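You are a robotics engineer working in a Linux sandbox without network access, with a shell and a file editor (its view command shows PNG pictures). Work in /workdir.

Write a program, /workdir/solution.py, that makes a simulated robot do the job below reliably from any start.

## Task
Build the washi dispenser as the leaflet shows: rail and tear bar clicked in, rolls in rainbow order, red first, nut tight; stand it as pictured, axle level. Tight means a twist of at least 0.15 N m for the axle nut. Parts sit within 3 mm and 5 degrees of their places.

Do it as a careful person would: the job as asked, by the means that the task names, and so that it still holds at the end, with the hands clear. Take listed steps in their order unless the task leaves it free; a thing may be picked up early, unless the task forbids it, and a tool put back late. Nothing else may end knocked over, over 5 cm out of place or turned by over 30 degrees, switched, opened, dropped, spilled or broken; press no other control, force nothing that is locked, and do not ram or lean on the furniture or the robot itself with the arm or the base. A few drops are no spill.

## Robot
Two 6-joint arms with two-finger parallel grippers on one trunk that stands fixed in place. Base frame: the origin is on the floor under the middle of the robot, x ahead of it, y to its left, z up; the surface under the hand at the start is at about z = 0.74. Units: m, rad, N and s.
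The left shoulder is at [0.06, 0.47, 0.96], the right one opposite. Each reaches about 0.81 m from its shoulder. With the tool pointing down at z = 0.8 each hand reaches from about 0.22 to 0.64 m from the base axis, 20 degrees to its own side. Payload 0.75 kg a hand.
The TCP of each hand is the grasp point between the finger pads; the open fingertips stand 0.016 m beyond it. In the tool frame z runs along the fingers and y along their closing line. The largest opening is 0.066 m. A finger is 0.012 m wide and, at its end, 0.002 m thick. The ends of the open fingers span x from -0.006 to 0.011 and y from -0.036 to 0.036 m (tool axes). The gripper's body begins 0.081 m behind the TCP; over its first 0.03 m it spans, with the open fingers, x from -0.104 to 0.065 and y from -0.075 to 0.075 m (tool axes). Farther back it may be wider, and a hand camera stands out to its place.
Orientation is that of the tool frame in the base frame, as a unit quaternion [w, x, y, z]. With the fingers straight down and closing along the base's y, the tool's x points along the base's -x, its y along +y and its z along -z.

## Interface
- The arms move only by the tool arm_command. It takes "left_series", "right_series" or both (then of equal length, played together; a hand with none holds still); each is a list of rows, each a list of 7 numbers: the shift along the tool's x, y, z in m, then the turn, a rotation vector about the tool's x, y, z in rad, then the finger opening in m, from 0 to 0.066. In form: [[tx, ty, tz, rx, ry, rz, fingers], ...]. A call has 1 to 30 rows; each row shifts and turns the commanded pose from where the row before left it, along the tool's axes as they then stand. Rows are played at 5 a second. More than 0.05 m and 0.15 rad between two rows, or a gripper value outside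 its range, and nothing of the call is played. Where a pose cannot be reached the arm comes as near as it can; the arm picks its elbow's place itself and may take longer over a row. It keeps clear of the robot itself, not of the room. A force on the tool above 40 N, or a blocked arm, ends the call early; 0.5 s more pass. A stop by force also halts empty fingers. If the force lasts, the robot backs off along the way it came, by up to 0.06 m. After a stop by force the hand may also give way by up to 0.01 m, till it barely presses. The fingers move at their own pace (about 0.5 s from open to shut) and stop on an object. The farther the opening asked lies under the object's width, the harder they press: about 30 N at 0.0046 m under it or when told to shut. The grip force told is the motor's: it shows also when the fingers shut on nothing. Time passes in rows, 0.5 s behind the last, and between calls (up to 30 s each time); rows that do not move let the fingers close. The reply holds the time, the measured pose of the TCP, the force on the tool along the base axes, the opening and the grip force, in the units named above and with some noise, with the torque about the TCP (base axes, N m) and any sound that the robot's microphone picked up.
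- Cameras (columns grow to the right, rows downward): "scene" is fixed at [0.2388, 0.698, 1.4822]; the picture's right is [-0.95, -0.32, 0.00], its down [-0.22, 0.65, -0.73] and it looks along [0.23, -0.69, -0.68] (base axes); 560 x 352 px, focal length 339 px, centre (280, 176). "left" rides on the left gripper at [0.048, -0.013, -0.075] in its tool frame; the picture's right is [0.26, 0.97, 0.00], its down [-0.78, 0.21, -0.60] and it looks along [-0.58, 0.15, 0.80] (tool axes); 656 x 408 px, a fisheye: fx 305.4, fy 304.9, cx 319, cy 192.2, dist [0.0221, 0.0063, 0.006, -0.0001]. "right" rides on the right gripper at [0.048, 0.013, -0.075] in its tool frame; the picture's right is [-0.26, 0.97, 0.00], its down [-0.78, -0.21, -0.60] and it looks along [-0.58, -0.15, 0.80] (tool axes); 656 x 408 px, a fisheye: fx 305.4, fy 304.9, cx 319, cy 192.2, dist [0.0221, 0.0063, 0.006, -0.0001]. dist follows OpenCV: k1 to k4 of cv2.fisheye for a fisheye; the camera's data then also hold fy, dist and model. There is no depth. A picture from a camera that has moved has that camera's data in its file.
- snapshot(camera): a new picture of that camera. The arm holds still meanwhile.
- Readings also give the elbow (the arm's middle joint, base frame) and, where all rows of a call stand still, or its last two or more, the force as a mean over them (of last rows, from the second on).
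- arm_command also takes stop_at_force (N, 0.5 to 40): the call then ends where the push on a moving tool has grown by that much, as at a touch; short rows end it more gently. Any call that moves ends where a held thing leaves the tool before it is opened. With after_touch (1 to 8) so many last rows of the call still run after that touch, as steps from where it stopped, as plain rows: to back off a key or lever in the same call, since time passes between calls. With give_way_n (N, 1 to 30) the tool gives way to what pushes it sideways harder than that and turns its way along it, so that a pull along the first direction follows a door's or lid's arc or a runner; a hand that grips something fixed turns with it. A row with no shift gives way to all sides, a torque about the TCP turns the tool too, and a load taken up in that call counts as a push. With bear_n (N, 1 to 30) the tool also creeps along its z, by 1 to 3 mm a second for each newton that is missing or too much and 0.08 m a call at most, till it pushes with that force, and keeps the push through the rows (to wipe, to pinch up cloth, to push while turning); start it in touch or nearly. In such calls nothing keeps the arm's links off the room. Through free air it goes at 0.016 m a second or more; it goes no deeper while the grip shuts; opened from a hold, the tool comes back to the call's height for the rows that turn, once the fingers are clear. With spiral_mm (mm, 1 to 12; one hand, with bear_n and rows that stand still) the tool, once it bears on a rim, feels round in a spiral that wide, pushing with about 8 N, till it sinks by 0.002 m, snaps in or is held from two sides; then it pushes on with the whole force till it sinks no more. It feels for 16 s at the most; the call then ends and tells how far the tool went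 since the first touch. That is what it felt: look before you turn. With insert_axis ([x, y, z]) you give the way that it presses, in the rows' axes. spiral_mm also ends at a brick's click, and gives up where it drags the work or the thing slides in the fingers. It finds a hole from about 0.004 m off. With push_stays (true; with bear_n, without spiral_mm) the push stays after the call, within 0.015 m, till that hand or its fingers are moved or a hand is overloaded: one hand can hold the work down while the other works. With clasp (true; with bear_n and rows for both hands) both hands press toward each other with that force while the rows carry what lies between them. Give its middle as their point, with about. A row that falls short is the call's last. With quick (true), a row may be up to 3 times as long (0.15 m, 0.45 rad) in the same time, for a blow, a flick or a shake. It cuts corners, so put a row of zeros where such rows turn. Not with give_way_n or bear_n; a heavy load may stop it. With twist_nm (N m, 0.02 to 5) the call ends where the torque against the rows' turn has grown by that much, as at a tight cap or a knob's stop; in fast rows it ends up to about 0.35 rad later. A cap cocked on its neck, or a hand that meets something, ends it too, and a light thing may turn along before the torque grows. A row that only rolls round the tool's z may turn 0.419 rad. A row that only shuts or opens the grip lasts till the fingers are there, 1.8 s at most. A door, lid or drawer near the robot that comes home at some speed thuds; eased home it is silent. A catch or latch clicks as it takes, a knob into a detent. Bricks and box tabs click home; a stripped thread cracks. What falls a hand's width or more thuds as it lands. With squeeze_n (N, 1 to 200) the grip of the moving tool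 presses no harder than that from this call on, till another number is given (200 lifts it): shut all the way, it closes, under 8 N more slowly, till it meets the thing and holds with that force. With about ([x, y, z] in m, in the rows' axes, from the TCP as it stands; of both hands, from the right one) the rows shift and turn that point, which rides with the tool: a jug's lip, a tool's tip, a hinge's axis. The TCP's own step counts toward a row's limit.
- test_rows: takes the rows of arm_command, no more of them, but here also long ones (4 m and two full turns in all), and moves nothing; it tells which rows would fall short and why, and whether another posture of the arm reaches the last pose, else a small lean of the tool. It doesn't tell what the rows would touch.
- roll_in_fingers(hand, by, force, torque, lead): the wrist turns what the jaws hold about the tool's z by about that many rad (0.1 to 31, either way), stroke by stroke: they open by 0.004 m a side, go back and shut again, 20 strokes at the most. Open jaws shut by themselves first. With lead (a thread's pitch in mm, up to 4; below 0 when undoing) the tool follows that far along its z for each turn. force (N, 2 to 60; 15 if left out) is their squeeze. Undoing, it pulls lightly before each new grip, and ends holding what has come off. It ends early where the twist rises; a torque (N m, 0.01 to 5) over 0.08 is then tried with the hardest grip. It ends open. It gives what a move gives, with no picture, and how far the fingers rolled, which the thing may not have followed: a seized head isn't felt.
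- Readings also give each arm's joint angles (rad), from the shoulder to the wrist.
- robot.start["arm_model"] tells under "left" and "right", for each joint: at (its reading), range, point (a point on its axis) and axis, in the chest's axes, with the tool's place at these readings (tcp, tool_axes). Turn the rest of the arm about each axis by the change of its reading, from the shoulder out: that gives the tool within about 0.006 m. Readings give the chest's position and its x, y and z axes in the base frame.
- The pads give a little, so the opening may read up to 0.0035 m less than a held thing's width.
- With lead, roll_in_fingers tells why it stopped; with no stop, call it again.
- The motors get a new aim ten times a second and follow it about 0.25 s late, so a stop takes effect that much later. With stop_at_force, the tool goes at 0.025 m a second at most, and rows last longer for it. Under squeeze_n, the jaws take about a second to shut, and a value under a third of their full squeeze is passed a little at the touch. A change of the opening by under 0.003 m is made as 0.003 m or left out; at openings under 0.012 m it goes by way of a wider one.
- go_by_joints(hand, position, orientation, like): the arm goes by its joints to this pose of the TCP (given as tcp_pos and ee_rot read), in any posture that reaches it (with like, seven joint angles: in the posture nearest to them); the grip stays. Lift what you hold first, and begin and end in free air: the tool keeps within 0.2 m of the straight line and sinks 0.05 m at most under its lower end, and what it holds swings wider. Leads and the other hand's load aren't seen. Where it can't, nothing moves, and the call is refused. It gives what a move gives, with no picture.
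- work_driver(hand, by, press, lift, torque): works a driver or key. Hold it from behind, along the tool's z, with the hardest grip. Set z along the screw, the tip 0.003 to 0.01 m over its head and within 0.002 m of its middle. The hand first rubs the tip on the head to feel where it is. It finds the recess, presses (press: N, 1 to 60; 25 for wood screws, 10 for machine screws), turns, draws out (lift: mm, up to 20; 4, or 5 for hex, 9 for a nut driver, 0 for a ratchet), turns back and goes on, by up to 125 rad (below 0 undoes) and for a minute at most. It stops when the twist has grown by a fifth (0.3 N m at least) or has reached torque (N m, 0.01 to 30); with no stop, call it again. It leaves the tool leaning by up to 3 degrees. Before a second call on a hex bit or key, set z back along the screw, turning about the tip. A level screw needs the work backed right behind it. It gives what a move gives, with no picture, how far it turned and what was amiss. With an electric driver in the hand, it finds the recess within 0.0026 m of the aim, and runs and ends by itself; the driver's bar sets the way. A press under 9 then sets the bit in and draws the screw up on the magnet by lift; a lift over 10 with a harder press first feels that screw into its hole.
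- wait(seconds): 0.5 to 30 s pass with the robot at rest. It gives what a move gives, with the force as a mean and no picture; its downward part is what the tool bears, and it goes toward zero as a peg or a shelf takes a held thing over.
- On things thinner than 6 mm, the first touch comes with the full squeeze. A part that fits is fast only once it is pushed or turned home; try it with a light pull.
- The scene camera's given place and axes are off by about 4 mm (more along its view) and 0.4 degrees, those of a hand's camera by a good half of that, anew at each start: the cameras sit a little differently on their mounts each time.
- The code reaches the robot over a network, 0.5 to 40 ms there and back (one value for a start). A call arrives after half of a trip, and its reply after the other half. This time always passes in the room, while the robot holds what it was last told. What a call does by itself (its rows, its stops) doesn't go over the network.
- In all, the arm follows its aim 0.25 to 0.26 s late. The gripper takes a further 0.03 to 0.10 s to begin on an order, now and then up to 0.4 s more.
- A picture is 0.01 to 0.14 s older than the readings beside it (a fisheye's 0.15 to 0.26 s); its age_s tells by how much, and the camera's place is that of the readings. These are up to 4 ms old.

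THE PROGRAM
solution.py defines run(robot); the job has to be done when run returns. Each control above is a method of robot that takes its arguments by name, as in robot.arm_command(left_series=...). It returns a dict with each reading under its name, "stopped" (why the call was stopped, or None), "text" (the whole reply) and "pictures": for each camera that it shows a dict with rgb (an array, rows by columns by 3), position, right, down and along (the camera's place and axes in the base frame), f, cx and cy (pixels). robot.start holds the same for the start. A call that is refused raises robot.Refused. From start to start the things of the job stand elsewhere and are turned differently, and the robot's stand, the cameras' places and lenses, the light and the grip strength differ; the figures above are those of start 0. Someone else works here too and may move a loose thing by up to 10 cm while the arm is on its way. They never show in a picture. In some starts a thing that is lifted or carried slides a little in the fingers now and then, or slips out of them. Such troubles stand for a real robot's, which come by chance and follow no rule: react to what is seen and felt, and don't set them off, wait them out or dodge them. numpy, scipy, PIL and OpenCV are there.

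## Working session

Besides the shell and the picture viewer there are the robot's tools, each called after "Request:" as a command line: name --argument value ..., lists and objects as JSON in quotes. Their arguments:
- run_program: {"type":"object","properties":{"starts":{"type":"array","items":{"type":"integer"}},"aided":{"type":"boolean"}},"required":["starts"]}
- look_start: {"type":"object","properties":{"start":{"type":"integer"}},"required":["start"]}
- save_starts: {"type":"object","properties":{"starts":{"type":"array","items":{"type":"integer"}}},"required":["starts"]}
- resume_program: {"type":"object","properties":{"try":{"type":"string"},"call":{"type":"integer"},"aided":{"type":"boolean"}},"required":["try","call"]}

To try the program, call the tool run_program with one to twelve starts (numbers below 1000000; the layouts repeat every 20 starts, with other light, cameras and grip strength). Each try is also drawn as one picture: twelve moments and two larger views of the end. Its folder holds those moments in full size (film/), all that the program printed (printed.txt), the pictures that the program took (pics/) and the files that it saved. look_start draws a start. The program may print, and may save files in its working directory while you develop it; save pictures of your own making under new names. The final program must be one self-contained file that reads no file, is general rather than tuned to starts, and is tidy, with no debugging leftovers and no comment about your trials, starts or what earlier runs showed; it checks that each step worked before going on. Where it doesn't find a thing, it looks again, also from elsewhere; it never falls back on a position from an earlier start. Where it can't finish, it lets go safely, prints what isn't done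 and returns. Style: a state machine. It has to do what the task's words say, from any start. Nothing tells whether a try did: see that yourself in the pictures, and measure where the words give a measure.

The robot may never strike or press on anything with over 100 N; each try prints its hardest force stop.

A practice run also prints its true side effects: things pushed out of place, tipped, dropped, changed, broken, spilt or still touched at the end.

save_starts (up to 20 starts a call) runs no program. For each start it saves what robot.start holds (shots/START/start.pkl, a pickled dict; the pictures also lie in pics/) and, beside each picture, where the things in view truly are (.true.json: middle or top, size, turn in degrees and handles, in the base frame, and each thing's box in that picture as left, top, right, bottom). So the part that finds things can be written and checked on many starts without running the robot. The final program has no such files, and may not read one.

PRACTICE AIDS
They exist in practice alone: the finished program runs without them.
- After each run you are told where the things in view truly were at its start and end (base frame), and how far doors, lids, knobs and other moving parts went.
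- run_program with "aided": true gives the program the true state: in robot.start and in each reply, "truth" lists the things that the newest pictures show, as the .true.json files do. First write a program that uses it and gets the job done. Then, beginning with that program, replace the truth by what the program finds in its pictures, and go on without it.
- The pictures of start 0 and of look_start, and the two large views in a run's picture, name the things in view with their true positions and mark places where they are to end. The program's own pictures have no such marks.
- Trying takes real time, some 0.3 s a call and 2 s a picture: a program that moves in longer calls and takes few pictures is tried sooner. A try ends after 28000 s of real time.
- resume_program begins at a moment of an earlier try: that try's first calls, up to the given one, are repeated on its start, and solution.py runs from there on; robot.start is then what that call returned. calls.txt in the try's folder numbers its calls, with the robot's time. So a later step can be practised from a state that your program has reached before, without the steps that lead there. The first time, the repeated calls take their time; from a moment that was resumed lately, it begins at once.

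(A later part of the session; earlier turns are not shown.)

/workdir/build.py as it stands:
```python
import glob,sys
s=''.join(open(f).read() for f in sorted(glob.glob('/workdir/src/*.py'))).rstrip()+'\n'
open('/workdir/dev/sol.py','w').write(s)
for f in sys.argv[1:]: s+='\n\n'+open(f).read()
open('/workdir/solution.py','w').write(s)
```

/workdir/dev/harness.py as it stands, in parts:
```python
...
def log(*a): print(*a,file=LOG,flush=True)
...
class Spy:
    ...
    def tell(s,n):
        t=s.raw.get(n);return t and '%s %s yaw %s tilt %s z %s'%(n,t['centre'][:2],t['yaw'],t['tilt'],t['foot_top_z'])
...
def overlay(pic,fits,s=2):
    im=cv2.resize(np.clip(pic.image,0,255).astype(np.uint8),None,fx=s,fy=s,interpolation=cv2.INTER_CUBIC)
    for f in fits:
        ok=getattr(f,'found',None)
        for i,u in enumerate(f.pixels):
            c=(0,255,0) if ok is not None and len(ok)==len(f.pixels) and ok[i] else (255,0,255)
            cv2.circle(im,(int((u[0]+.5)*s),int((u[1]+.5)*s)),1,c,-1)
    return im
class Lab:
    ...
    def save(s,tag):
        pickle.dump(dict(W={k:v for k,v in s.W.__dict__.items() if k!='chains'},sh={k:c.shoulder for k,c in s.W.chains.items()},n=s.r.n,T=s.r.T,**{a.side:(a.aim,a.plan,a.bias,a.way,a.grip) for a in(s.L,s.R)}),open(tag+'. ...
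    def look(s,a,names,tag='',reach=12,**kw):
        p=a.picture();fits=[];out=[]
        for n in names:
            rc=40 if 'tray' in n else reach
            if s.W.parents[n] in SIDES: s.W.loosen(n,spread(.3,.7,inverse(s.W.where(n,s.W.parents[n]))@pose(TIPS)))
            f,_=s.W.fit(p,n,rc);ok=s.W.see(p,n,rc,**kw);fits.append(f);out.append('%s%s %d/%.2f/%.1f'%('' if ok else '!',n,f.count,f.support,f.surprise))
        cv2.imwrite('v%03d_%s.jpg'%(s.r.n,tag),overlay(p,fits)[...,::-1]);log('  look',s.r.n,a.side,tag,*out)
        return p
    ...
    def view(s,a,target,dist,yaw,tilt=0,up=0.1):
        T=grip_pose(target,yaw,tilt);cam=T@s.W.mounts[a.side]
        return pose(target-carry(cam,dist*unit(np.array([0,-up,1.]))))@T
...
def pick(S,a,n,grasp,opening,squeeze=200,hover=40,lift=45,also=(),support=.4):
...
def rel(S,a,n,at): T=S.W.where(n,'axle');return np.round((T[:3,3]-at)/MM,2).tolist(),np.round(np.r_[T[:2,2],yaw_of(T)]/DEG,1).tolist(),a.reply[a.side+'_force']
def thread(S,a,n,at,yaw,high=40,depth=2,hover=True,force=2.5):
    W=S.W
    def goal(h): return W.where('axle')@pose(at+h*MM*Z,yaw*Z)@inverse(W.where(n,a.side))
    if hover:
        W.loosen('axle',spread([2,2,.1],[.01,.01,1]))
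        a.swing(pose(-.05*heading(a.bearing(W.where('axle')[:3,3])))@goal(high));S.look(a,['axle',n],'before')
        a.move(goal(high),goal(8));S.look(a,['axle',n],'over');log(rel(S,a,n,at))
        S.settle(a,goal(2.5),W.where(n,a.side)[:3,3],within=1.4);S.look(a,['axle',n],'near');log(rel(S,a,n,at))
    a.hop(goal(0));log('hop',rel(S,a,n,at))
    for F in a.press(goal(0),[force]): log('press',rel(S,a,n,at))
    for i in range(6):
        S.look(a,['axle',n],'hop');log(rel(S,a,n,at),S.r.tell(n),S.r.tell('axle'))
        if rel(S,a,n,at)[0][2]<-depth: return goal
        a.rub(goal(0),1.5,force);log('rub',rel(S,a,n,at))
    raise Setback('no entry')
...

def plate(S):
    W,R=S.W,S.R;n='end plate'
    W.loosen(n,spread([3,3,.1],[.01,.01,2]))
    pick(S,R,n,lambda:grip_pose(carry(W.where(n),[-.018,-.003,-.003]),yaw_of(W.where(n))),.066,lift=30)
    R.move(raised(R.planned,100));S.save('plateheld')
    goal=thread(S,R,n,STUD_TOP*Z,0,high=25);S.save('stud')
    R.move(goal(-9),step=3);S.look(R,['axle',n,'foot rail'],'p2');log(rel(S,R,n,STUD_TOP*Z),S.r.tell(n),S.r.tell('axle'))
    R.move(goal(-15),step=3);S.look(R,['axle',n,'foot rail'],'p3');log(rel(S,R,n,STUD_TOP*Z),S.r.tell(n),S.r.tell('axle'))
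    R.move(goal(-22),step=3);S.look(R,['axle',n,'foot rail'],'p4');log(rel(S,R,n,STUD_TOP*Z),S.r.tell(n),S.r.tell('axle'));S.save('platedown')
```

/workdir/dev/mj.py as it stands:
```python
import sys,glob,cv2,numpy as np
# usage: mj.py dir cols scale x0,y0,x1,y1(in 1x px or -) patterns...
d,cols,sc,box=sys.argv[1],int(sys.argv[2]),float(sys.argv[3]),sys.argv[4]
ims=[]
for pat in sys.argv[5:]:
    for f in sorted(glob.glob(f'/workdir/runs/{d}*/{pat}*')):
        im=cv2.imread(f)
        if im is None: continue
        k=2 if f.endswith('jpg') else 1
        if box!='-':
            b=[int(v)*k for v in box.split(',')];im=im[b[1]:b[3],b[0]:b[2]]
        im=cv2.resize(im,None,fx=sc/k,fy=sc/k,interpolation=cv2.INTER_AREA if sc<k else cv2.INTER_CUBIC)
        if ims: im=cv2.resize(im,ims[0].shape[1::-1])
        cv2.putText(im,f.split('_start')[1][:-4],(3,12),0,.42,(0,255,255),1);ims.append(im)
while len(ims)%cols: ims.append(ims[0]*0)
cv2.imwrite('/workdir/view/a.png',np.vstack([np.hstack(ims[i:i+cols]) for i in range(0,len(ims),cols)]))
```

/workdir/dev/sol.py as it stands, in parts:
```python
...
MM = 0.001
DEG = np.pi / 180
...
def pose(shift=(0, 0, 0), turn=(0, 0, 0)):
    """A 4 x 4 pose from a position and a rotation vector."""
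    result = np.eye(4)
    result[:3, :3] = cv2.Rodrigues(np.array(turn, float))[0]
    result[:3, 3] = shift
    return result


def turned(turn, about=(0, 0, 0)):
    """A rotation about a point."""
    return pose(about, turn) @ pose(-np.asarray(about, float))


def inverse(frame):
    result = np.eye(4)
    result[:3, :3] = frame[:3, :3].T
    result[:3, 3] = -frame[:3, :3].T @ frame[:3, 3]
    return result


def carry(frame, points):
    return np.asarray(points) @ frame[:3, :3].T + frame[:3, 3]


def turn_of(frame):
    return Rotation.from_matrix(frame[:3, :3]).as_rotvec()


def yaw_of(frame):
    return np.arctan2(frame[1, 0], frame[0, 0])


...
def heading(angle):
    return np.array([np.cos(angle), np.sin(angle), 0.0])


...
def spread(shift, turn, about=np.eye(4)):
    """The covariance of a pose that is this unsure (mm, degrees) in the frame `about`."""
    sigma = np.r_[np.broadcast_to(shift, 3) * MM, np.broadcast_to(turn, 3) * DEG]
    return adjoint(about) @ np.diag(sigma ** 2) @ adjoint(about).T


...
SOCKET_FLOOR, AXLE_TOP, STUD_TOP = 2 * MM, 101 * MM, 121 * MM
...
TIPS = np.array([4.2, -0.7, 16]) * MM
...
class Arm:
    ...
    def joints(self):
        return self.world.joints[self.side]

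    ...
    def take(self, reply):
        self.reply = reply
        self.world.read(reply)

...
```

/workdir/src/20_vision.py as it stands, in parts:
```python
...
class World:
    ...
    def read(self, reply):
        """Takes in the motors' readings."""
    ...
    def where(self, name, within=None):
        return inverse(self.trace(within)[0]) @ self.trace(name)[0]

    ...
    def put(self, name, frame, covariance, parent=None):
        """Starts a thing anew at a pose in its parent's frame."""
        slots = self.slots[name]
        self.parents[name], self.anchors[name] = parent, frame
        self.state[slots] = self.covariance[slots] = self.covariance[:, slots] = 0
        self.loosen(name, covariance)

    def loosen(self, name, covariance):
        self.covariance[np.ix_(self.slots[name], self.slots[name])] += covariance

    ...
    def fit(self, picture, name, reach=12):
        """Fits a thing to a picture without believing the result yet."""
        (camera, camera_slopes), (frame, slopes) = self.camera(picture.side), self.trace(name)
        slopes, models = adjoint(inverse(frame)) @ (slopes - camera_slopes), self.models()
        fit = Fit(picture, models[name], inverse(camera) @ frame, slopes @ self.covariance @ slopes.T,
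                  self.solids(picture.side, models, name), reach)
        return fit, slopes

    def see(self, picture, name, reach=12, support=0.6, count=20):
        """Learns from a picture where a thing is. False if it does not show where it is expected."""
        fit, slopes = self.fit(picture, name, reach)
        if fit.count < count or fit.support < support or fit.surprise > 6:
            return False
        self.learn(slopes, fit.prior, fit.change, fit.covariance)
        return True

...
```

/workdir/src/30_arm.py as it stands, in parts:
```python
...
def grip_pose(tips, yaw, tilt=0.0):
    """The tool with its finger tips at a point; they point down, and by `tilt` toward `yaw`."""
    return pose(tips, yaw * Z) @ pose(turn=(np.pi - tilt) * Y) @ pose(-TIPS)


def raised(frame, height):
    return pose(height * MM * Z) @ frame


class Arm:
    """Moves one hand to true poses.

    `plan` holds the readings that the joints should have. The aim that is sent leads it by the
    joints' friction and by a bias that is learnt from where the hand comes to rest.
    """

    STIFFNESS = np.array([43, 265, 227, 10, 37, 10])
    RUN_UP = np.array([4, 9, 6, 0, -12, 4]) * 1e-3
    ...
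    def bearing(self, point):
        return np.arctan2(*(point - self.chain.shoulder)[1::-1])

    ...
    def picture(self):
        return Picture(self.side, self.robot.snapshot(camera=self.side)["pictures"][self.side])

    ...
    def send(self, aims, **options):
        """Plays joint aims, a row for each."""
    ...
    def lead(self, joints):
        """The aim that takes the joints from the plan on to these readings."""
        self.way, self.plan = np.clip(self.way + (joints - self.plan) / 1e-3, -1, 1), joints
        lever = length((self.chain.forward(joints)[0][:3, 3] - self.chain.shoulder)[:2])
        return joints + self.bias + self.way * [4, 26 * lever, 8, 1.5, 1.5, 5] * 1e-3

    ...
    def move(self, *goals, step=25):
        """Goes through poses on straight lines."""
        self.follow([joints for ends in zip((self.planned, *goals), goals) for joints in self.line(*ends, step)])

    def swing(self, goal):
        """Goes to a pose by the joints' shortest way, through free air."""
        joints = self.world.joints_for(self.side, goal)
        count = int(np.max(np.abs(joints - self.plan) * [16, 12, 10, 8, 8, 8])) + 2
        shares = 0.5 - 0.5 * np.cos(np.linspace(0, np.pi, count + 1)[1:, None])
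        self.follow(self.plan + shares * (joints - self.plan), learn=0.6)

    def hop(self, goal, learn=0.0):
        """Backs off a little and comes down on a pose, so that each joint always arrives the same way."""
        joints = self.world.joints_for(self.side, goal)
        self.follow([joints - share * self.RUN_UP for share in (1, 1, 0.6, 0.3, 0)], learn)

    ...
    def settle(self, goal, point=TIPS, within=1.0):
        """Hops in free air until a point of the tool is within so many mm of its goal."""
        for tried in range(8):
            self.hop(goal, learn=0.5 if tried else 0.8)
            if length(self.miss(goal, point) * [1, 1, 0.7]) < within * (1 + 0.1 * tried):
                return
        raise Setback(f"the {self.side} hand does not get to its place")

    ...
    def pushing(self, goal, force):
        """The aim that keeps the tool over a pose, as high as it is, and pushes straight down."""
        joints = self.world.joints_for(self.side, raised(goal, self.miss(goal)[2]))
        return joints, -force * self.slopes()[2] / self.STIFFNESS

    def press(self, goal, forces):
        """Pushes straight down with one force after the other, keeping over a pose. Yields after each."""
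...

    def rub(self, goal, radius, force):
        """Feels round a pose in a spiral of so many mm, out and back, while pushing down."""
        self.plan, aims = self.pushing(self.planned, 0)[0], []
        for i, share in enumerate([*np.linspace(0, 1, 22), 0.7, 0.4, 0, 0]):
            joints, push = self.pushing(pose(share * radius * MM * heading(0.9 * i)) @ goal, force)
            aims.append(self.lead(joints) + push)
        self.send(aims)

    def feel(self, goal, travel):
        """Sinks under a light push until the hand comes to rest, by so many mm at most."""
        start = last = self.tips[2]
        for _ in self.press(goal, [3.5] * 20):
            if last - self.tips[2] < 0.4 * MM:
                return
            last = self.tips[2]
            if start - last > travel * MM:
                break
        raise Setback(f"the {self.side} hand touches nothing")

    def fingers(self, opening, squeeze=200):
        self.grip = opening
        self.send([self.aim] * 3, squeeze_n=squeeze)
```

```bash
cd /workdir && grep -n "left done\|left near\|^low" runs/017*/log.txt | cut -c1-150 | tail -12; cut -c1-200 runs/017*/log.txt | sed -n '/CHECKPOINT rolls/,/Traceback/p'; ls runs/017*/ | tail -22 | tr '\n' ' '
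```

```text
94:  look 194 left near axle 47/1.00/0.5 !yellow 64/0.27/1.8
100:low -60 ([0.08, -2.08, -58.67], [0.2, 0.0, -163.2], [-4.3, 6.9, 3.8])
103:  look 204 left done axle 105/0.73/2.5 yellow 36/1.00/0.7
117:  look 224 left near axle 49/0.98/0.5 green 63/1.00/1.1
123:low -45 ([-0.97, -2.59, -43.87], [0.1, 0.1, -51.6], [0.7, -1.3, 1.6])
126:  look 232 left done axle 97/0.82/1.5 green 30/1.00/1.6
140:  look 253 left near axle 48/0.98/0.6 blue 65/1.00/0.1
146:low -30 ([0.51, -0.67, -29.7], [-0.3, -0.2, -145.5], [-0.4, -1.4, 2.2])
149:  look 263 left done axle 91/0.91/1.8 blue 40/1.00/1.4
163:  look 281 left near axle 47/1.00/0.6 purple 66/1.00/0.1
169:low -15 ([0.41, -0.77, -17.26], [-0.4, -0.3, 52.0], [2.0, -3.6, 2.7])
172:  look 289 left done axle 59/0.93/2.3 purple 62/1.00/0.9
CHECKPOINT rolls 290
  look 292 right hover end plate 133/1.00/1.5
  settle [-1.5 -0.1  5.6] -> [ 0.1 -0.3 -0.1] 2 None
  look 296 right grasp end plate 135/1.00/1.5
width 0.055 25.9
inhand [ 4.2 -0.7 15.2]
  look 299 right held end plate 119/1.00/0.2
end plate [0.389, -0.232] yaw -92.0 tilt 0 z [0.788, 0.797] inhand [ 4.3 -0.7 15.1] [0.1 0.1 0.3 4.4 2.3 2.4] lean [0.7 0.2]
CHECKPOINT plateheld 300
  look 303 right before !axle 0/0.00/0.0 !end plate 123/0.11/2.0
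  look 305 right over !axle 0/0.00/0.0 !end plate 125/0.27/3.9
([-3.27, 0.52, 6.46], [0.8, -0.5, -0.1], [-3.0, -6.4, 3.8])
  settle [-0.6 -3.3  4. ] -> [ 1.  -0.8  0.4] 3 None
  look 309 right near !axle 0/0.00/0.0 !end plate 128/0.27/2.9
([-0.74, -0.99, 2.92], [0.0, 0.1, 0.3], [1.9, -0.6, 6.8])
hop ([-0.42, -1.2, 2.65], [-0.0, 0.2, -0.1], [1.9, 0.5, 9.5])
press ([-0.05, -0.8, 2.51], [0.1, 0.3, -0.2], [2.4, 1.4, 11.4])
  look 312 right hop !axle 0/0.00/0.0 !end plate 128/0.27/2.8
([-0.05, -0.8, 2.51], [0.1, 0.3, -0.2], [2.4, 1.4, 11.4]) end plate [0.35, -0.038] yaw 88.0 tilt 18 z [0.84, 0.877] axle [0.35, -0.036] yaw 86.0 tilt 0 z [0.74, 0.861]
rub ([-0.13, -0.54, 2.37], [-0.0, 0.0, -0.1], [5.6, 7.8, 4.9])
  look 314 right hop !axle 0/0.00/0.0 !end plate 128/0.27/2.8
([-0.13, -0.54, 2.37], [-0.0, 0.0, -0.1], [5.6, 7.8, 4.9]) end plate [0.349, -0.038] yaw 88.0 tilt 18 z [0.84, 0.878] axle [0.35, -0.036] yaw 86.0 tilt 0 z [0.74, 0.861]
rub ([-0.04, -0.31, 2.37], [-0.0, 0.0, 0.0], [3.3, 4.2, 1.2])
  look 316 right hop !axle 0/0.00/0.0 !end plate 128/0.27/2.5
([-0.04, -0.31, 2.37], [-0.0, 0.0, 0.0], [3.3, 4.2, 1.2]) end plate [0.349, -0.038] yaw 88.0 tilt 18 z [0.841, 0.878] axle [0.35, -0.035] yaw 86.0 tilt 0 z [0.74, 0.861]
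rub ([0.06, -0.39, 2.27], [-0.0, 0.0, 0.1], [6.4, 8.1, 2.8])
  look 318 right hop !axle 0/0.00/0.0 !end plate 128/0.27/2.3
([0.06, -0.39, 2.27], [-0.0, 0.0, 0.1], [6.4, 8.1, 2.8]) end plate [0.349, -0.038] yaw 88.0 tilt 18 z [0.841, 0.878] axle [0.35, -0.035] yaw 86.0 tilt 0 z [0.74, 0.861]
rub ([0.08, -0.21, 2.31], [-0.1, -0.0, 0.0], [2.8, 6.8, 1.3])
  look 320 right hop !axle 0/0.00/0.0 !end plate 128/0.26/2.2
([0.08, -0.21, 2.31], [-0.1, -0.0, 0.0], [2.8, 6.8, 1.3]) end plate [0.349, -0.038] yaw 88.0 tilt 18 z [0.841, 0.878] axle [0.35, -0.035] yaw 86.0 tilt 0 z [0.74, 0.861]
rub ([-0.43, 0.23, 2.36], [-0.2, -0.1, 0.2], [4.8, 7.6, 2.7])
  look 322 right hop !axle 0/0.00/0.0 !end plate 124/0.26/2.1
([-0.43, 0.23, 2.36], [-0.2, -0.1, 0.2], [4.8, 7.6, 2.7]) end plate [0.349, -0.038] yaw 88.0 tilt 18 z [0.84, 0.878] axle [0.35, -0.035] yaw 86.0 tilt 0 z [0.74, 0.861]
rub ([-0.39, 0.05, 2.32], [-0.3, -0.3, 0.2], [5.1, 8.3, 2.0])
Traceback (most recent call last):
v266_hover.jpg v270_grasp.jpg v273_held.jpg v276_before.jpg v278_over.jpg v281_near.jpg v284_hop.jpg v286_low.jpg v289_done.jpg v292_hover.jpg v296_grasp.jpg v299_held.jpg v303_before.jpg v305_over.jpg v309_near.jpg v312_hop.jpg v314_hop.jpg v316_hop.jpg v318_hop.jpg v320_hop.jpg v322_hop.jpg yellow.pkl 
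```

```bash
cd /workdir && python3 dev/mj.py 017 4 0.85 130,0,530,340 v144 v194 v281 v289 v296 v299 v303 v309
```

```text
(no output)
```

View /workdir/view/a.png

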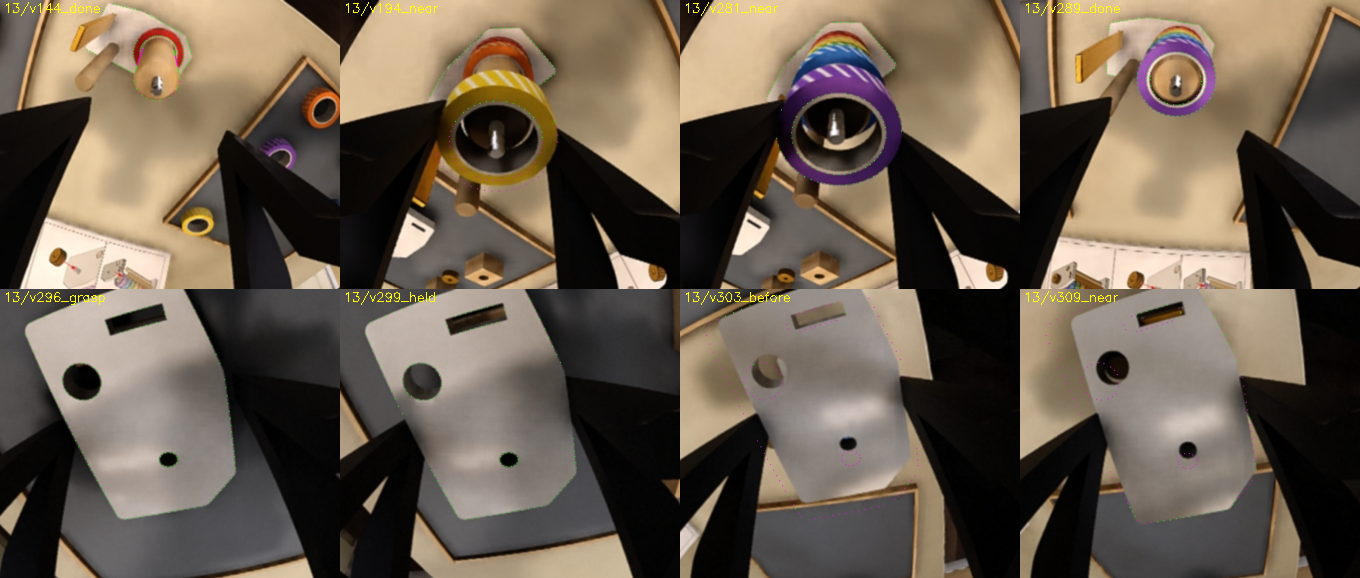

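```bash
cd /workdir
python3 - <<'E'
s=open('/workdir/src/30_arm.py').read()
i=s.index("    def rub(self");j=s.index("    def feel(self")
s=s[:i]+'''    def rub(self, goals, force):
        """Slides over poses while pushing down."""
        self.plan = self.pushing(self.planned, 0)[0]
        self.send([self.lead(joints) + push for joints, push in (self.pushing(goal, force) for goal in goals)])

'''+s[j:]
s=s.replace('''class Arm:''','''def spiral(frame, radius):
    """Poses that wind out round a pose to so many mm, and come back."""
    shares = [*np.linspace(0, 1, 22), 0.7, 0.4, 0, 0]
    return [pose(share * radius * MM * heading(0.9 * i)) @ frame for i, share in enumerate(shares)]


class Arm:''')
open('/workdir/src/30_arm.py','w').write(s)
s=open('/workdir/dev/harness.py').read()
s=s.replace("a.rub(goal(0),1.5,force)","a.rub(spiral(goal(0),1.5),force)")
s=s[:s.index("def plate(S)")]
s+='''
def held(S,a,n,tag='held'):
    import copy
    W=S.W;p=a.picture();H=W.where(n,a.side);about=inverse(H)@pose(TIPS);best=None
    for k,(slide,cov) in enumerate([(0,spread(.3,.7,about))]+[(d,spread([2,.5,2],[2,8,2],about)) for d in(0,4,8,12)]):
        V=copy.deepcopy(W);V.anchors[n]=pose(slide*MM*Z)@V.anchors[n];V.loosen(n,cov);f,_=V.fit(p,n,20)
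        if best is None or f.support>best[0]: best=(f.support,V,f,k)
        if f.support>.8: break
    W.__dict__.update(best[1].__dict__);W.see(p,n,20,.5);cv2.imwrite('v%03d_%s.jpg'%(S.r.n,tag),overlay(p,[best[2]])[...,::-1])
    D=W.where(n,a.side)@inverse(H);log('  held',S.r.n,n,best[3],'%.2f'%best[0],(carry(D,TIPS)-TIPS)/MM,turn_of(D)/DEG)
def plate(S):
    W,R,L=S.W,S.R,S.L;n='end plate';A=W.where('axle');ALL=['axle','purple','foot rail','tear bar']
    R.grip=.066;R.swing(grip_pose(carry(A,[-.05,-.003,.15]),yaw_of(A)));S.look(R,ALL,'base')
    W.loosen(n,spread([3,3,.1],[.01,.01,2]))
    pick(S,R,n,lambda:grip_pose(carry(W.where(n),[-.010,-.003,-.008]),yaw_of(W.where(n))),.066,lift=30,hover=130)
    R.move(raised(R.planned,110))
    L.grip=.066;L.swing(S.view(L,carry(A,.07*Z),.30,L.bearing(A[:3,3]),25*DEG,-.05));S.look(L,ALL,'obs');S.save('plateheld')
    def goal(h): return W.where('axle')@pose(h*MM*Z)@inverse(W.where(n,'right'))
    def check(tag):
        held(S,R,n);W.loosen('axle',spread([.3,.3,.05],[.01,.01,.2]));S.look(L,[*ALL,n],tag,support=.4);log(tag,rel(S,R,n,0*Z),S.r.tell(n),S.r.tell('axle'))
    R.swing(goal(150));check('high')
    R.move(goal(132));check('over');S.settle(R,goal(124.5),W.where(n,'right')[:3,3]);check('near');S.save('platenear')
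    R.hop(goal(121));list(R.press(goal(121),[2]));check('press')
    for i in range(4):
        if rel(S,R,n,0*Z)[0][2]<118.5: break
        R.rub(spiral(goal(121),2),2);check('rub')
    R.move(goal(111),step=2);check('stud');list(R.press(goal(111),[2]));check('press')
    for i in range(4):
        if rel(S,R,n,0*Z)[0][2]<106.5: break
        R.rub([turned(a*DEG*Z,W.where('axle')[:3,3])@goal(111) for a in(0,.5,1,1.5,2,1,0,-.5,-1,-1.5,-2,-1,0,0)],2);check('twist')
    R.feel(goal(101),12);check('down');list(R.press(goal(101),[0]))
    R.fingers(.066);W.put(n,pose(AXLE_TOP*Z),spread([.3,.3,.5],.3),'axle');R.move(raised(R.planned,60),step=10);S.look(R,[n,*ALL],'done');S.look(L,[n,*ALL],'done');log(W.where(n,'axle')[:3,3]/MM,S.r.tell(n));S.save('plate')
def nut(S):
    W,R,L=S.W,S.R,S.L;n='nut';A=W.where('axle');ALL=['axle','end plate','foot rail','tear bar']
    W.loosen(n,spread([3,3,.1],[.01,.01,2]));W.loosen('parts tray',spread([3,3,.1],[.01,.01,2]))
    pick(S,R,n,lambda:grip_pose(carry(W.where(n),.0015*Z),1.4),.036,lift=30,hover=60,also=['parts tray'])
    R.move(raised(R.planned,110))
    yaw=yaw_of(inverse(A)@grip_pose(0*Z,R.bearing(A[:3,3])+1.2)@W.where(n,'right'))
    def goal(h): return W.where('axle')@pose(h*MM*Z,yaw*Z)@inverse(W.where(n,'right'))
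    def check(tag):
        held(S,R,n);W.loosen('axle',spread([.3,.3,.05],[.01,.01,.2]));S.look(R,['end plate'],tag);S.look(L,[*ALL,n],tag,support=.4);log(tag,rel(S,R,n,0*Z),S.r.tell(n),S.r.tell('axle'))
    R.swing(goal(150));check('high')
    R.move(goal(132));S.settle(R,goal(124.5),W.where(n,'right')[:3,3]);check('near');S.save('nutnear')
    R.hop(goal(121));list(R.press(goal(121),[2]));check('press');S.save('nuton')
'''
open('/workdir/dev/harness.py','w').write(s)
E
cat > dev/e2.py <<'E'
def main(robot):
    S=Lab(robot,'017_start13/rolls.pkl');W,L,R=S.W,S.L,S.R
    plate(S);nut(S)
E
python3 build.py dev/harness.py dev/e2.py
```

```text
(no output)
```

Request:
resume_program --try "017_start13" --call 290 --aided true

```text
start 13: the program ran to its end; ended at 552 s after 84 calls; force stops 0; side effects: wd nut is still touched; wd nut does not stay where it was left; picture: runs/018_start13/film.png
truly, at the start (base frame, m): dispenser axle middle [0.342, -0.051, 0.8], turned -35.0 degrees; red striped washi roll middle [0.529, 0.199, 0.753], turned -175.0 degrees; orange striped washi roll middle [0.315, 0.161, 0.753], turned 168.0 degrees; yellow striped washi roll middle [0.531, 0.119, 0.753], turned -53.0 degrees; green striped washi roll middle [0.34, 0.265, 0.753], turned 59.0 degrees; blue striped washi roll middle [0.434, 0.316, 0.753], turned -22.0 degrees; purple striped washi roll middle [0.394, 0.152, 0.753], turned 155.0 degrees; end plate middle [0.389, -0.232, 0.762], turned -91.0 degrees; tear bar middle [0.507, -0.32, 0.8], turned -91.0 degrees; foot rail middle [0.51, -0.221, 0.8], turned -91.0 degrees; axle nut middle [0.498, -0.283, 0.751], turned -132.0 degrees; tape tray middle [0.433, 0.223, 0.745], turned -96.0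 degrees; dispenser parts tray middle [0.438, -0.269, 0.755], turned -91.0 degrees
truly, at the end (base frame, m): dispenser axle middle [0.35, -0.038, 0.8], turned 87.0 degrees; red striped washi roll middle [0.347, -0.022, 0.756], turned 168.0 degrees; orange striped washi roll middle [0.348, -0.022, 0.771], turned 163.0 degrees; yellow striped washi roll middle [0.348, -0.022, 0.786], turned -75.0 degrees; green striped washi roll middle [0.348, -0.023, 0.801], turned 38.0 degrees; blue striped washi roll middle [0.348, -0.022, 0.816], turned -58.0 degrees; purple striped washi roll middle [0.347, -0.021, 0.831], turned 141.0 degrees; end plate middle [0.35, -0.038, 0.845], turned 87.0 degrees; tear bar middle [0.342, -0.074, 0.796], turned -91.0 degrees; foot rail middle [0.365, -0.061, 0.796], turned -91.0 degrees; axle nut middle [0.35, -0.022, 0.866], turned -93.0 degrees; tape tray middle [0.433, 0.223, 0.745], turned -96.0 degrees; dispenser parts tray middle [0.438, -0.269, 0.755], turned -92.0 degrees; dispenser leaflet middle [0.729, -0.081, 0.873], turned -89.0 degrees
```

```bash
cd /workdir; cut -c1-200 runs/018*/log.txt | sed 's/foot rail/rail/g;s/tear bar/bar/g;s/end plate/pl/g'| head -85
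```

```text
  look 292 right base axle 58/0.88/2.3 !purple 59/1.00/6.3 rail 59/0.95/1.6 bar 79/0.73/1.3
  look 295 right hover pl 101/1.00/0.6
  settle [ 1.  -0.   6.2] -> [ 0.2 -0.7  1. ] 1 None
  look 298 right grasp pl 114/1.00/2.0
width 0.0552 25.7
inhand [ 5.3 -0.7 15.9]
  look 301 right held pl 105/1.00/0.8
pl [0.389, -0.23] yaw -91.0 tilt 1 z [0.789, 0.799] inhand [ 5.2 -0.9 15.3] [0.1 0.1 0.3 4.1 2.4 2.5] lean [ 1.1 -0.1]
  look 304 left obs axle 65/0.88/2.5 purple 47/0.94/2.2 !rail 24/0.33/0.8 bar 80/0.91/3.5
CHECKPOINT plateheld 304
  held 307 pl 0 0.72 [ 0. -0.  0.] [ 0.1 -0.  -0. ]
  look 308 left high axle 75/0.77/0.8 purple 44/0.93/1.5 rail 25/0.56/1.1 bar 80/0.91/1.1 !pl 0/0.00/0.0
high ([-0.53, -0.98, 146.58], [0.5, 0.2, 0.4], [-4.9, -9.0, -1.4]) pl [0.35, -0.038] yaw 87.0 tilt 0 z [0.886, 0.896] axle [0.351, -0.038] yaw 86.0 tilt 0 z [0.74, 0.861]
  held 310 pl 0 0.74 [ 0. -0. -0.] [0. 0. 0.]
  look 311 left over axle 71/0.86/0.8 purple 43/1.00/0.9 rail 24/0.50/0.9 bar 74/0.88/0.9 pl 84/0.76/2.7
over ([-0.56, 0.67, 129.68], [-0.2, 0.9, -0.4], [1.3, 1.2, 1.8]) pl [0.35, -0.038] yaw 86.0 tilt 0 z [0.87, 0.879] axle [0.351, -0.038] yaw 86.0 tilt 0 z [0.74, 0.861]
  settle [-0.7 -0.5  5.2] -> [ 0.2 -0.3 -0.8] 2 None
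  held 314 pl 3 0.78 [-0.  -0.1 -0.3] [-0.8  0.3 -0.6]
  look 315 left near axle 77/0.82/0.7 purple 43/1.00/0.9 !rail 8/0.00/0.0 bar 68/0.91/0.7 pl 86/0.67/0.9
near ([-0.27, -0.01, 123.53], [0.3, -0.5, 0.4], [-0.1, 0.0, 0.0]) pl [0.35, -0.038] yaw 87.0 tilt 1 z [0.863, 0.874] axle [0.351, -0.038] yaw 86.0 tilt 0 z [0.74, 0.861]
CHECKPOINT platenear 315
  held 318 pl 0 0.77 [-0.  -0.1 -0.1] [-0.3  0.2  0. ]
  look 319 left press axle 72/0.79/0.8 purple 44/0.89/0.3 !rail 3/0.00/0.0 bar 62/0.95/1.1 pl 84/0.61/1.0
press ([-0.92, 0.21, 118.61], [0.2, 0.2, -0.4], [1.7, 0.6, 1.8]) pl [0.35, -0.038] yaw 86.0 tilt 0 z [0.859, 0.868] axle [0.351, -0.038] yaw 86.0 tilt 0 z [0.74, 0.861]
  held 321 pl 0 0.74 [-0.  -0.1 -0.1] [-0.4  0.2 -0.2]
  look 322 left rub axle 71/0.83/1.4 purple 43/0.79/0.6 !rail 2/0.00/0.0 bar 61/0.97/1.2 pl 84/0.68/0.8
rub ([0.27, 0.25, 117.22], [0.2, 0.1, -0.3], [6.0, 10.0, -0.9]) pl [0.35, -0.037] yaw 86.0 tilt 0 z [0.857, 0.867] axle [0.35, -0.038] yaw 87.0 tilt 0 z [0.74, 0.861]
  held 324 pl 0 0.73 [-0. -0. -0.] [-0.5  0.1 -0.1]
  look 325 left stud axle 63/0.84/0.9 purple 28/0.79/0.1 !rail 0/0.00/0.0 bar 57/0.93/0.5 pl 74/0.72/0.8
stud ([0.73, 0.61, 111.23], [-0.0, -0.1, 0.0], [-0.7, 0.3, 1.8]) pl [0.35, -0.037] yaw 87.0 tilt 0 z [0.851, 0.861] axle [0.35, -0.038] yaw 87.0 tilt 0 z [0.74, 0.861]
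  held 327 pl 0 0.70 [ 0.  -0.  -0.1] [-0.3  0.2 -0.1]
  look 328 left press axle 58/0.90/1.0 purple 23/0.57/0.3 !rail 0/0.00/0.0 bar 54/0.96/0.7 pl 72/0.65/0.6
press ([-0.18, 0.61, 108.62], [0.4, -0.2, -0.2], [-0.3, -0.2, 1.3]) pl [0.35, -0.038] yaw 87.0 tilt 1 z [0.848, 0.858] axle [0.35, -0.038] yaw 87.0 tilt 0 z [0.74, 0.861]
  held 330 pl 0 0.73 [-0.  -0.  -0.1] [-0.4  0.  -0.1]
  look 331 left twist axle 62/0.90/0.3 purple 28/0.79/0.3 !rail 0/0.00/0.0 bar 57/0.96/0.8 pl 70/0.69/0.9
twist ([0.36, -0.67, 111.6], [-0.1, 0.1, -0.4], [-4.6, -7.2, -0.4]) pl [0.351, -0.037] yaw 87.0 tilt 0 z [0.851, 0.861] axle [0.35, -0.038] yaw 87.0 tilt 0 z [0.74, 0.861]
  held 333 pl 0 0.71 [-0. -0.  0.] [-0.4  0.2 -0.2]
  look 334 left twist axle 63/0.92/1.3 purple 28/0.79/0.5 !rail 0/0.00/0.0 bar 57/0.98/0.5 pl 72/0.72/1.1
twist ([0.37, -0.29, 111.12], [-0.2, 0.1, 0.0], [-1.8, -2.2, -0.6]) pl [0.351, -0.038] yaw 87.0 tilt 0 z [0.852, 0.861] axle [0.35, -0.038] yaw 87.0 tilt 0 z [0.74, 0.861]
  held 336 pl 1 0.75 [ 0.  -0.  -0.1] [-0.5  0.2 -0.3]
  look 337 left twist axle 60/0.93/1.2 purple 26/0.58/0.5 !rail 0/0.00/0.0 bar 55/0.93/0.5 pl 72/0.71/0.9
twist ([-0.98, 0.42, 109.29], [0.3, -0.4, 0.0], [-3.4, -3.1, -1.1]) pl [0.35, -0.039] yaw 87.0 tilt 1 z [0.849, 0.859] axle [0.35, -0.038] yaw 87.0 tilt 0 z [0.74, 0.861]
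  held 339 pl 0 0.72 [ 0.  -0.  -0.1] [-0.4  0.2 -0.1]
  look 340 left twist axle 58/0.91/0.7 purple 26/0.62/0.4 !rail 0/0.00/0.0 bar 56/0.98/0.4 pl 69/0.71/1.0
twist ([-0.59, -0.67, 109.4], [0.1, 0.1, -0.1], [-4.4, -7.3, -0.8]) pl [0.351, -0.039] yaw 87.0 tilt 0 z [0.849, 0.859] axle [0.35, -0.038] yaw 87.0 tilt 0 z [0.74, 0.861]
  held 342 pl 0 0.74 [ 0.1  0.  -0.1] [-0.5  0.3 -0.3]
  look 343 left down axle 58/0.91/0.6 purple 28/0.61/0.1 !rail 0/0.00/0.0 bar 56/0.96/0.4 pl 69/0.75/1.0
down ([-0.4, -0.34, 110.49], [0.4, 0.3, 0.1], [-5.6, -7.5, -1.1]) pl [0.351, -0.039] yaw 87.0 tilt 0 z [0.85, 0.86] axle [0.35, -0.038] yaw 87.0 tilt 0 z [0.74, 0.861]
  look 347 right done pl 93/0.76/3.0 !axle 0/0.00/0.0 !purple 0/0.00/0.0 !rail 14/0.50/1.3 !bar 0/0.00/0.0
  look 348 left done !pl 105/0.16/0.8 axle 57/0.96/1.1 !purple 0/0.00/0.0 !rail 13/0.38/0.3 bar 64/0.94/0.7
[  0.2  -0.1 101. ] pl [0.35, -0.039] yaw 87.0 tilt 7 z [0.834, 0.856]
CHECKPOINT plate 348
  look 350 right hover parts tray 34/1.00/0.4 nut 58/0.84/0.6
  settle [-0.6  0.8  6.9] -> [-0.4  0.5 -0.2] 2 None
  look 354 right grasp nut 58/0.76/0.6
width 0.0228 26.0
inhand [ 4.6 -0.7 15.3]
  look 357 right held nut 48/0.81/1.4
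nut [0.496, -0.281] yaw -132.0 tilt 0 z [0.775, 0.787] inhand [ 4.6 -0.8 15.3] [ 0.3  0.2  0.4 21.1 17.2 37. ] lean [0.7 3.1]
  held 360 nut 3 0.70 [-0.3 -0.1  1. ] [-0.   1.8  0. ]
  look 361 right high pl 47/0.64/1.5
  look 362 left high axle 57/0.98/1.4 !pl 88/0.14/0.1 !rail 13/0.23/0.2 bar 64/0.91/0.7 nut 28/0.64/1.6
high ([-1.16, -1.45, 146.61], [0.1, 0.9, -174.3], [-5.2, -8.6, -0.6]) nut [0.349, -0.024] yaw -93.0 tilt 2 z [0.886, 0.898] axle [0.35, -0.038] yaw 87.0 tilt 0 z [0.74, 0.861]
  settle [-0.7  0.1  5.8] -> [ 0.1 -0.7  0.5] 3 None
  held 367 nut 0 0.74 [ 0.  -0.1 -0. ] [0.2 0.3 0. ]
  look 368 right near !pl 41/0.54/0.8
  look 369 left near axle 58/1.00/0.9 !pl 100/0.21/1.1 !rail 6/0.00/0.0 bar 64/0.94/0.4 nut 45/0.80/1.2
near ([-0.92, -0.02, 124.9], [-0.7, -0.7, -174.2], [-0.4, -0.2, 1.8]) nut [0.348, -0.023] yaw -93.0 tilt 3 z [0.864, 0.877] axle [0.35, -0.038] yaw 87.0 tilt 0 z [0.74, 0.861]
CHECKPOINT nutnear 369
  held 372 nut 0 0.85 [-0.  -0.1 -0. ] [ 0.7 -0.2 -0. ]
  look 373 right press !pl 52/0.42/0.7
  look 374 left press axle 57/1.00/1.5 !pl 92/0.22/1.1 !rail 4/0.00/0.0 bar 64/0.92/0.6 nut 47/0.81/1.7
press ([-0.11, -1.79, 120.54], [-1.0, 0.2, -174.1], [4.3, 5.5, 8.6]) nut [0.35, -0.022] yaw -93.0 tilt 2 z [0.86, 0.872] axle [0.35, -0.038] yaw 87.0 tilt 0 z [0.74, 0.861]
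CHECKPOINT nuton 374
```

```bash
cd /workdir && python3 dev/mj.py 018 4 1.5 215,70,435,300 v304 v315 v347 v348 v357 v368 v373 v374
```

```text
(no output)
```

View /workdir/view/a.png

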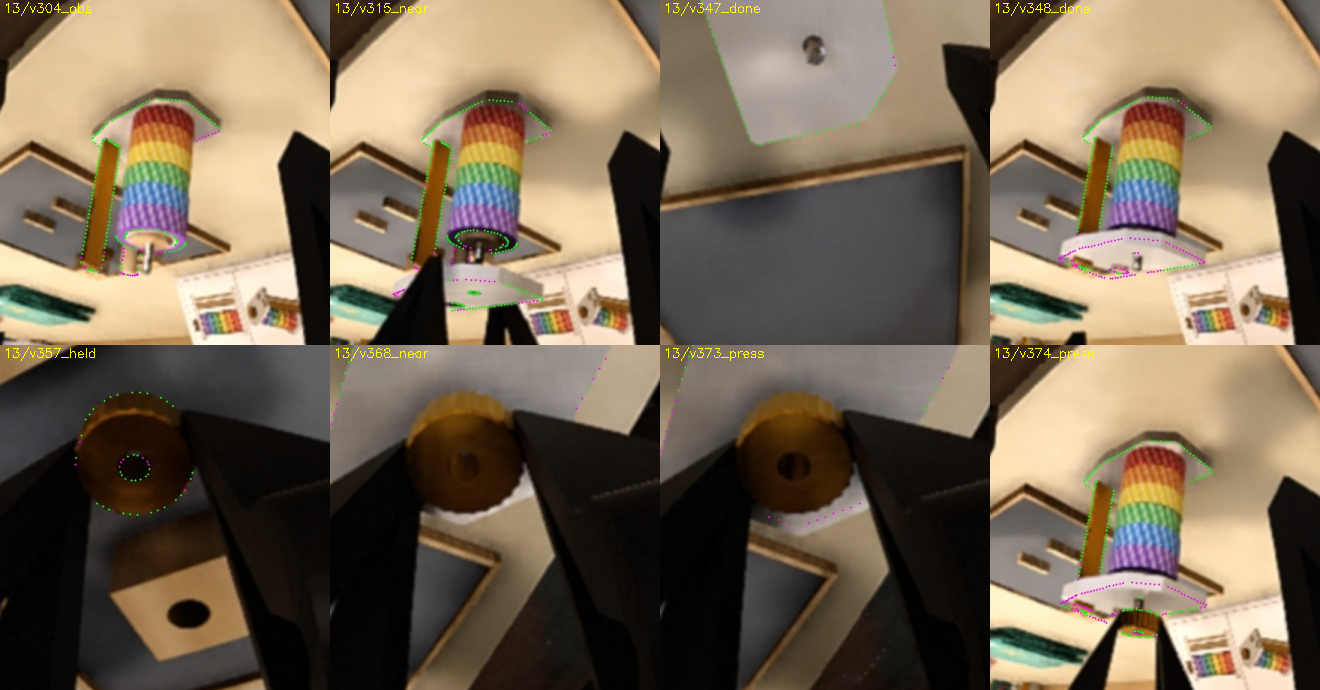

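```bash
cd /workdir && python3 - <<'E'
s=open('/workdir/dev/harness.py').read()
s=s.replace("lambda:grip_pose(carry(W.where(n),.0015*Z),1.4),.036","lambda:grip_pose(carry(W.where(n),.0015*Z),1.4)@pose(TIPS*X),.036")
open('/workdir/dev/harness.py','w').write(s)
E
cat > dev/e2.py <<'E'
def main(robot):
    S=Lab(robot,'018_start13/plate.pkl');W,L,R=S.W,S.L,S.R;n='nut'
    W.loosen('end plate',spread([.5,.5,1.5],[2,5,.1]));S.look(R,['end plate']);S.look(L,['axle','end plate']);log(rel(S,R,'end plate',0*Z))
    nut(S)
    def say(tag):
        S.look(L,['axle'],tag);log(tag,rel(S,R,n,0*Z),R.reply['right_wrist_torque'],R.opening,'j6 %.2f'%R.joints[5],S.r.tell(n),S.r.tell('axle'),S.r.tell('end plate'))
    for i in range(4):
        R.send([R.aim+np.eye(6)[5]*.6]);say('turn')
    S.save('turned')
    o=S.r.roll_in_fingers(hand='right',by=12,force=15,torque=.3,lead=1.0);R.take(o);say('roll')
E
python3 build.py dev/harness.py dev/e2.py
```

```text
(no output)
```

Request:
resume_program --try "018_start13" --call 348 --aided true

```text
start 13: the program ran to its end; ended at 630 s after 35 calls; force stops 0; side effects: none; picture: runs/019_start13/film.png
truly, at the start (base frame, m): dispenser axle middle [0.342, -0.051, 0.8], turned -35.0 degrees; red striped washi roll middle [0.529, 0.199, 0.753], turned -175.0 degrees; orange striped washi roll middle [0.315, 0.161, 0.753], turned 168.0 degrees; yellow striped washi roll middle [0.531, 0.119, 0.753], turned -53.0 degrees; green striped washi roll middle [0.34, 0.265, 0.753], turned 59.0 degrees; blue striped washi roll middle [0.434, 0.316, 0.753], turned -22.0 degrees; purple striped washi roll middle [0.394, 0.152, 0.753], turned 155.0 degrees; end plate middle [0.389, -0.232, 0.762], turned -91.0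 degrees; tear bar middle [0.507, -0.32, 0.8], turned -91.0 degrees; foot rail middle [0.51, -0.221, 0.8], turned -91.0 degrees; axle nut middle [0.498, -0.283, 0.751], turned -132.0 degrees; tape tray middle [0.433, 0.223, 0.745], turned -96.0 degrees; dispenser parts tray middle [0.438, -0.269, 0.755], turned -91.0 degrees
truly, at the end (base frame, m): dispenser axle middle [0.348, -0.037, 0.8], turned 87.0 degrees; red striped washi roll middle [0.346, -0.02, 0.756], turned 168.0 degrees; orange striped washi roll middle [0.347, -0.021, 0.771], turned 163.0 degrees; yellow striped washi roll middle [0.346, -0.02, 0.786], turned -75.0 degrees; green striped washi roll middle [0.346, -0.021, 0.801], turned 38.0 degrees; blue striped washi roll middle [0.346, -0.02, 0.816], turned -58.0 degrees; purple striped washi roll middle [0.346, -0.02, 0.831], turned 141.0 degrees; end plate middle [0.348, -0.037, 0.845], turned 88.0 degrees; tear bar middle [0.341, -0.073, 0.796], turned -91.0 degrees; foot rail middle [0.364, -0.06, 0.796], turned -91.0 degrees; axle nut middle [0.346, -0.021, 0.861], turned 28.0 degrees; tape tray middle [0.433, 0.223, 0.745], turned -96.0 degrees; dispenser parts tray middle [0.438, -0.269, 0.755], turned -92.0 degrees; dispenser leaflet middle [0.729, -0.081, 0.873], turned -89.0 degrees
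```

```bash
cd /workdir; cat runs/019*/log.txt | sed 's/foot rail/rail/g;s/tear bar/bar/g;s/end plate/pl/g'| cut -c1-420| head -85
```

```text
  look 349 right  pl 78/0.87/2.3
  look 350 left  axle 55/1.00/0.7 pl 65/0.65/3.4
([-0.86, 0.05, 101.82], [-4.7, -1.9, -0.3], [-0.8, -1.1, -3.5])
  look 352 right hover parts tray 35/1.00/0.4 nut 58/0.84/0.5
  settle [-0.2  0.5  6.5] -> [ 0.1 -0.5  0.7] 1 None
  look 355 right grasp nut 58/0.84/0.6
width 0.0228 25.4
inhand [ 3.9 -0.7 16.3]
  look 358 right held nut 46/0.80/0.7
nut [0.496, -0.282] yaw -133.0 tilt 0 z [0.775, 0.786] inhand [ 4.  -0.8 16.2] [ 0.3  0.2  0.4 19.3 17.6 36.6] lean [2.  0.6]
  held 361 nut 1 0.79 [-0.1  0.   0.2] [ 2.6  1.8 -0.1]
  look 362 right high pl 42/0.64/1.3
  look 363 left high axle 57/1.00/1.4 pl 65/0.52/1.3 !rail 15/0.53/0.3 bar 66/0.95/0.5 nut 32/0.81/1.1
high ([-2.35, -1.48, 147.96], [-0.6, 2.1, -174.5], [-6.0, -8.6, -2.4]) nut [0.349, -0.024] yaw -87.0 tilt 1 z [0.888, 0.9] axle [0.35, -0.038] yaw 87.0 tilt 0 z [0.74, 0.861]
  settle [ 0.2 -0.9  6.6] -> [ 0.8 -0.4 -0.7] 1 None
  held 366 nut 0 0.80 [-0.1 -0.1  0.2] [0.6 0.1 0. ]
  look 367 right near !pl 42/0.50/1.9
  look 368 left near axle 58/0.98/0.8 !pl 65/0.22/0.7 !rail 7/0.00/0.0 bar 66/0.91/0.4 nut 50/0.74/0.6
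near ([-0.45, -0.72, 123.55], [-0.3, 0.5, -174.3], [1.0, 0.2, 1.8]) nut [0.348, -0.022] yaw -87.0 tilt 1 z [0.864, 0.875] axle [0.35, -0.038] yaw 87.0 tilt 0 z [0.74, 0.861]
CHECKPOINT nutnear 368
  held 371 nut 1 0.81 [ 0.  -0.1 -0.1] [0.5 1.  0.1]
  look 372 right press !pl 42/0.55/2.0
  look 373 left press axle 58/1.00/0.9 !pl 60/0.25/0.8 !rail 0/0.00/0.0 bar 66/0.94/0.7 nut 51/0.82/0.7
press ([-1.0, 0.56, 117.15], [1.1, 0.6, -174.0], [-2.0, -4.6, 0.0]) nut [0.347, -0.023] yaw -86.0 tilt 2 z [0.857, 0.869] axle [0.349, -0.038] yaw 87.0 tilt 0 z [0.74, 0.861]
CHECKPOINT nuton 373
  look 375 left turn axle 57/1.00/2.0
turn ([-1.72, 0.98, 116.77], [2.7, -0.3, 151.5], [-3.4, -4.3, -0.3]) [0.09, -0.02, 0.09] 0.0228 j6 -0.61 nut [0.346, -0.023] yaw -121.0 tilt 2 z [0.856, 0.869] axle [0.349, -0.039] yaw 88.0 tilt 0 z [0.74, 0.861] pl [0.349, -0.039] yaw 89.0 tilt 7 z [0.834, 0.856]
  look 377 left turn axle 57/1.00/1.9
turn ([-1.66, 0.95, 116.64], [3.2, -1.7, 117.2], [0.4, 0.3, 0.9]) [-0.07, 0.08, 0.04] 0.0228 j6 -0.02 nut [0.347, -0.023] yaw -155.0 tilt 1 z [0.856, 0.868] axle [0.349, -0.039] yaw 89.0 tilt 1 z [0.74, 0.862] pl [0.349, -0.039] yaw 89.0 tilt 7 z [0.834, 0.856]
  look 379 left turn axle 57/1.00/2.6
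turn ([-1.06, 1.68, 116.0], [2.8, -3.3, 82.5], [2.9, 4.1, 3.0]) [0.04, 0.02, 0.07] 0.0228 j6 0.59 nut [0.346, -0.022] yaw 170.0 tilt 1 z [0.856, 0.868] axle [0.348, -0.038] yaw 87.0 tilt 1 z [0.74, 0.862] pl [0.348, -0.039] yaw 88.0 tilt 7 z [0.835, 0.856]
  look 381 left turn axle 57/0.70/2.5
turn ([-1.3, 2.57, 115.71], [2.0, -4.6, 48.6], [1.0, 1.0, 3.4]) [0.12, 0.04, 0.08] 0.0228 j6 1.18 nut [0.346, -0.023] yaw 136.0 tilt 1 z [0.856, 0.867] axle [0.347, -0.04] yaw 84.0 tilt 1 z [0.74, 0.862] pl [0.347, -0.04] yaw 85.0 tilt 6 z [0.835, 0.856]
CHECKPOINT turned 381
   #382 roll_in_fingers ['fingers rolled: 1.187', 'strokes: 4'] None
  look 383 left roll axle 64/0.89/3.5
roll ([-2.62, 0.61, 109.44], [-1.5, -5.4, -32.4], [1.4, 3.8, 1.1]) [-0.07, -0.01, 0.01] 0.066 j6 2.58 nut [0.346, -0.021] yaw 28.0 tilt 0 z [0.855, 0.866] axle [0.348, -0.037] yaw 87.0 tilt 0 z [0.74, 0.861] pl [0.348, -0.037] yaw 88.0 tilt 6 z [0.835, 0.855]
```

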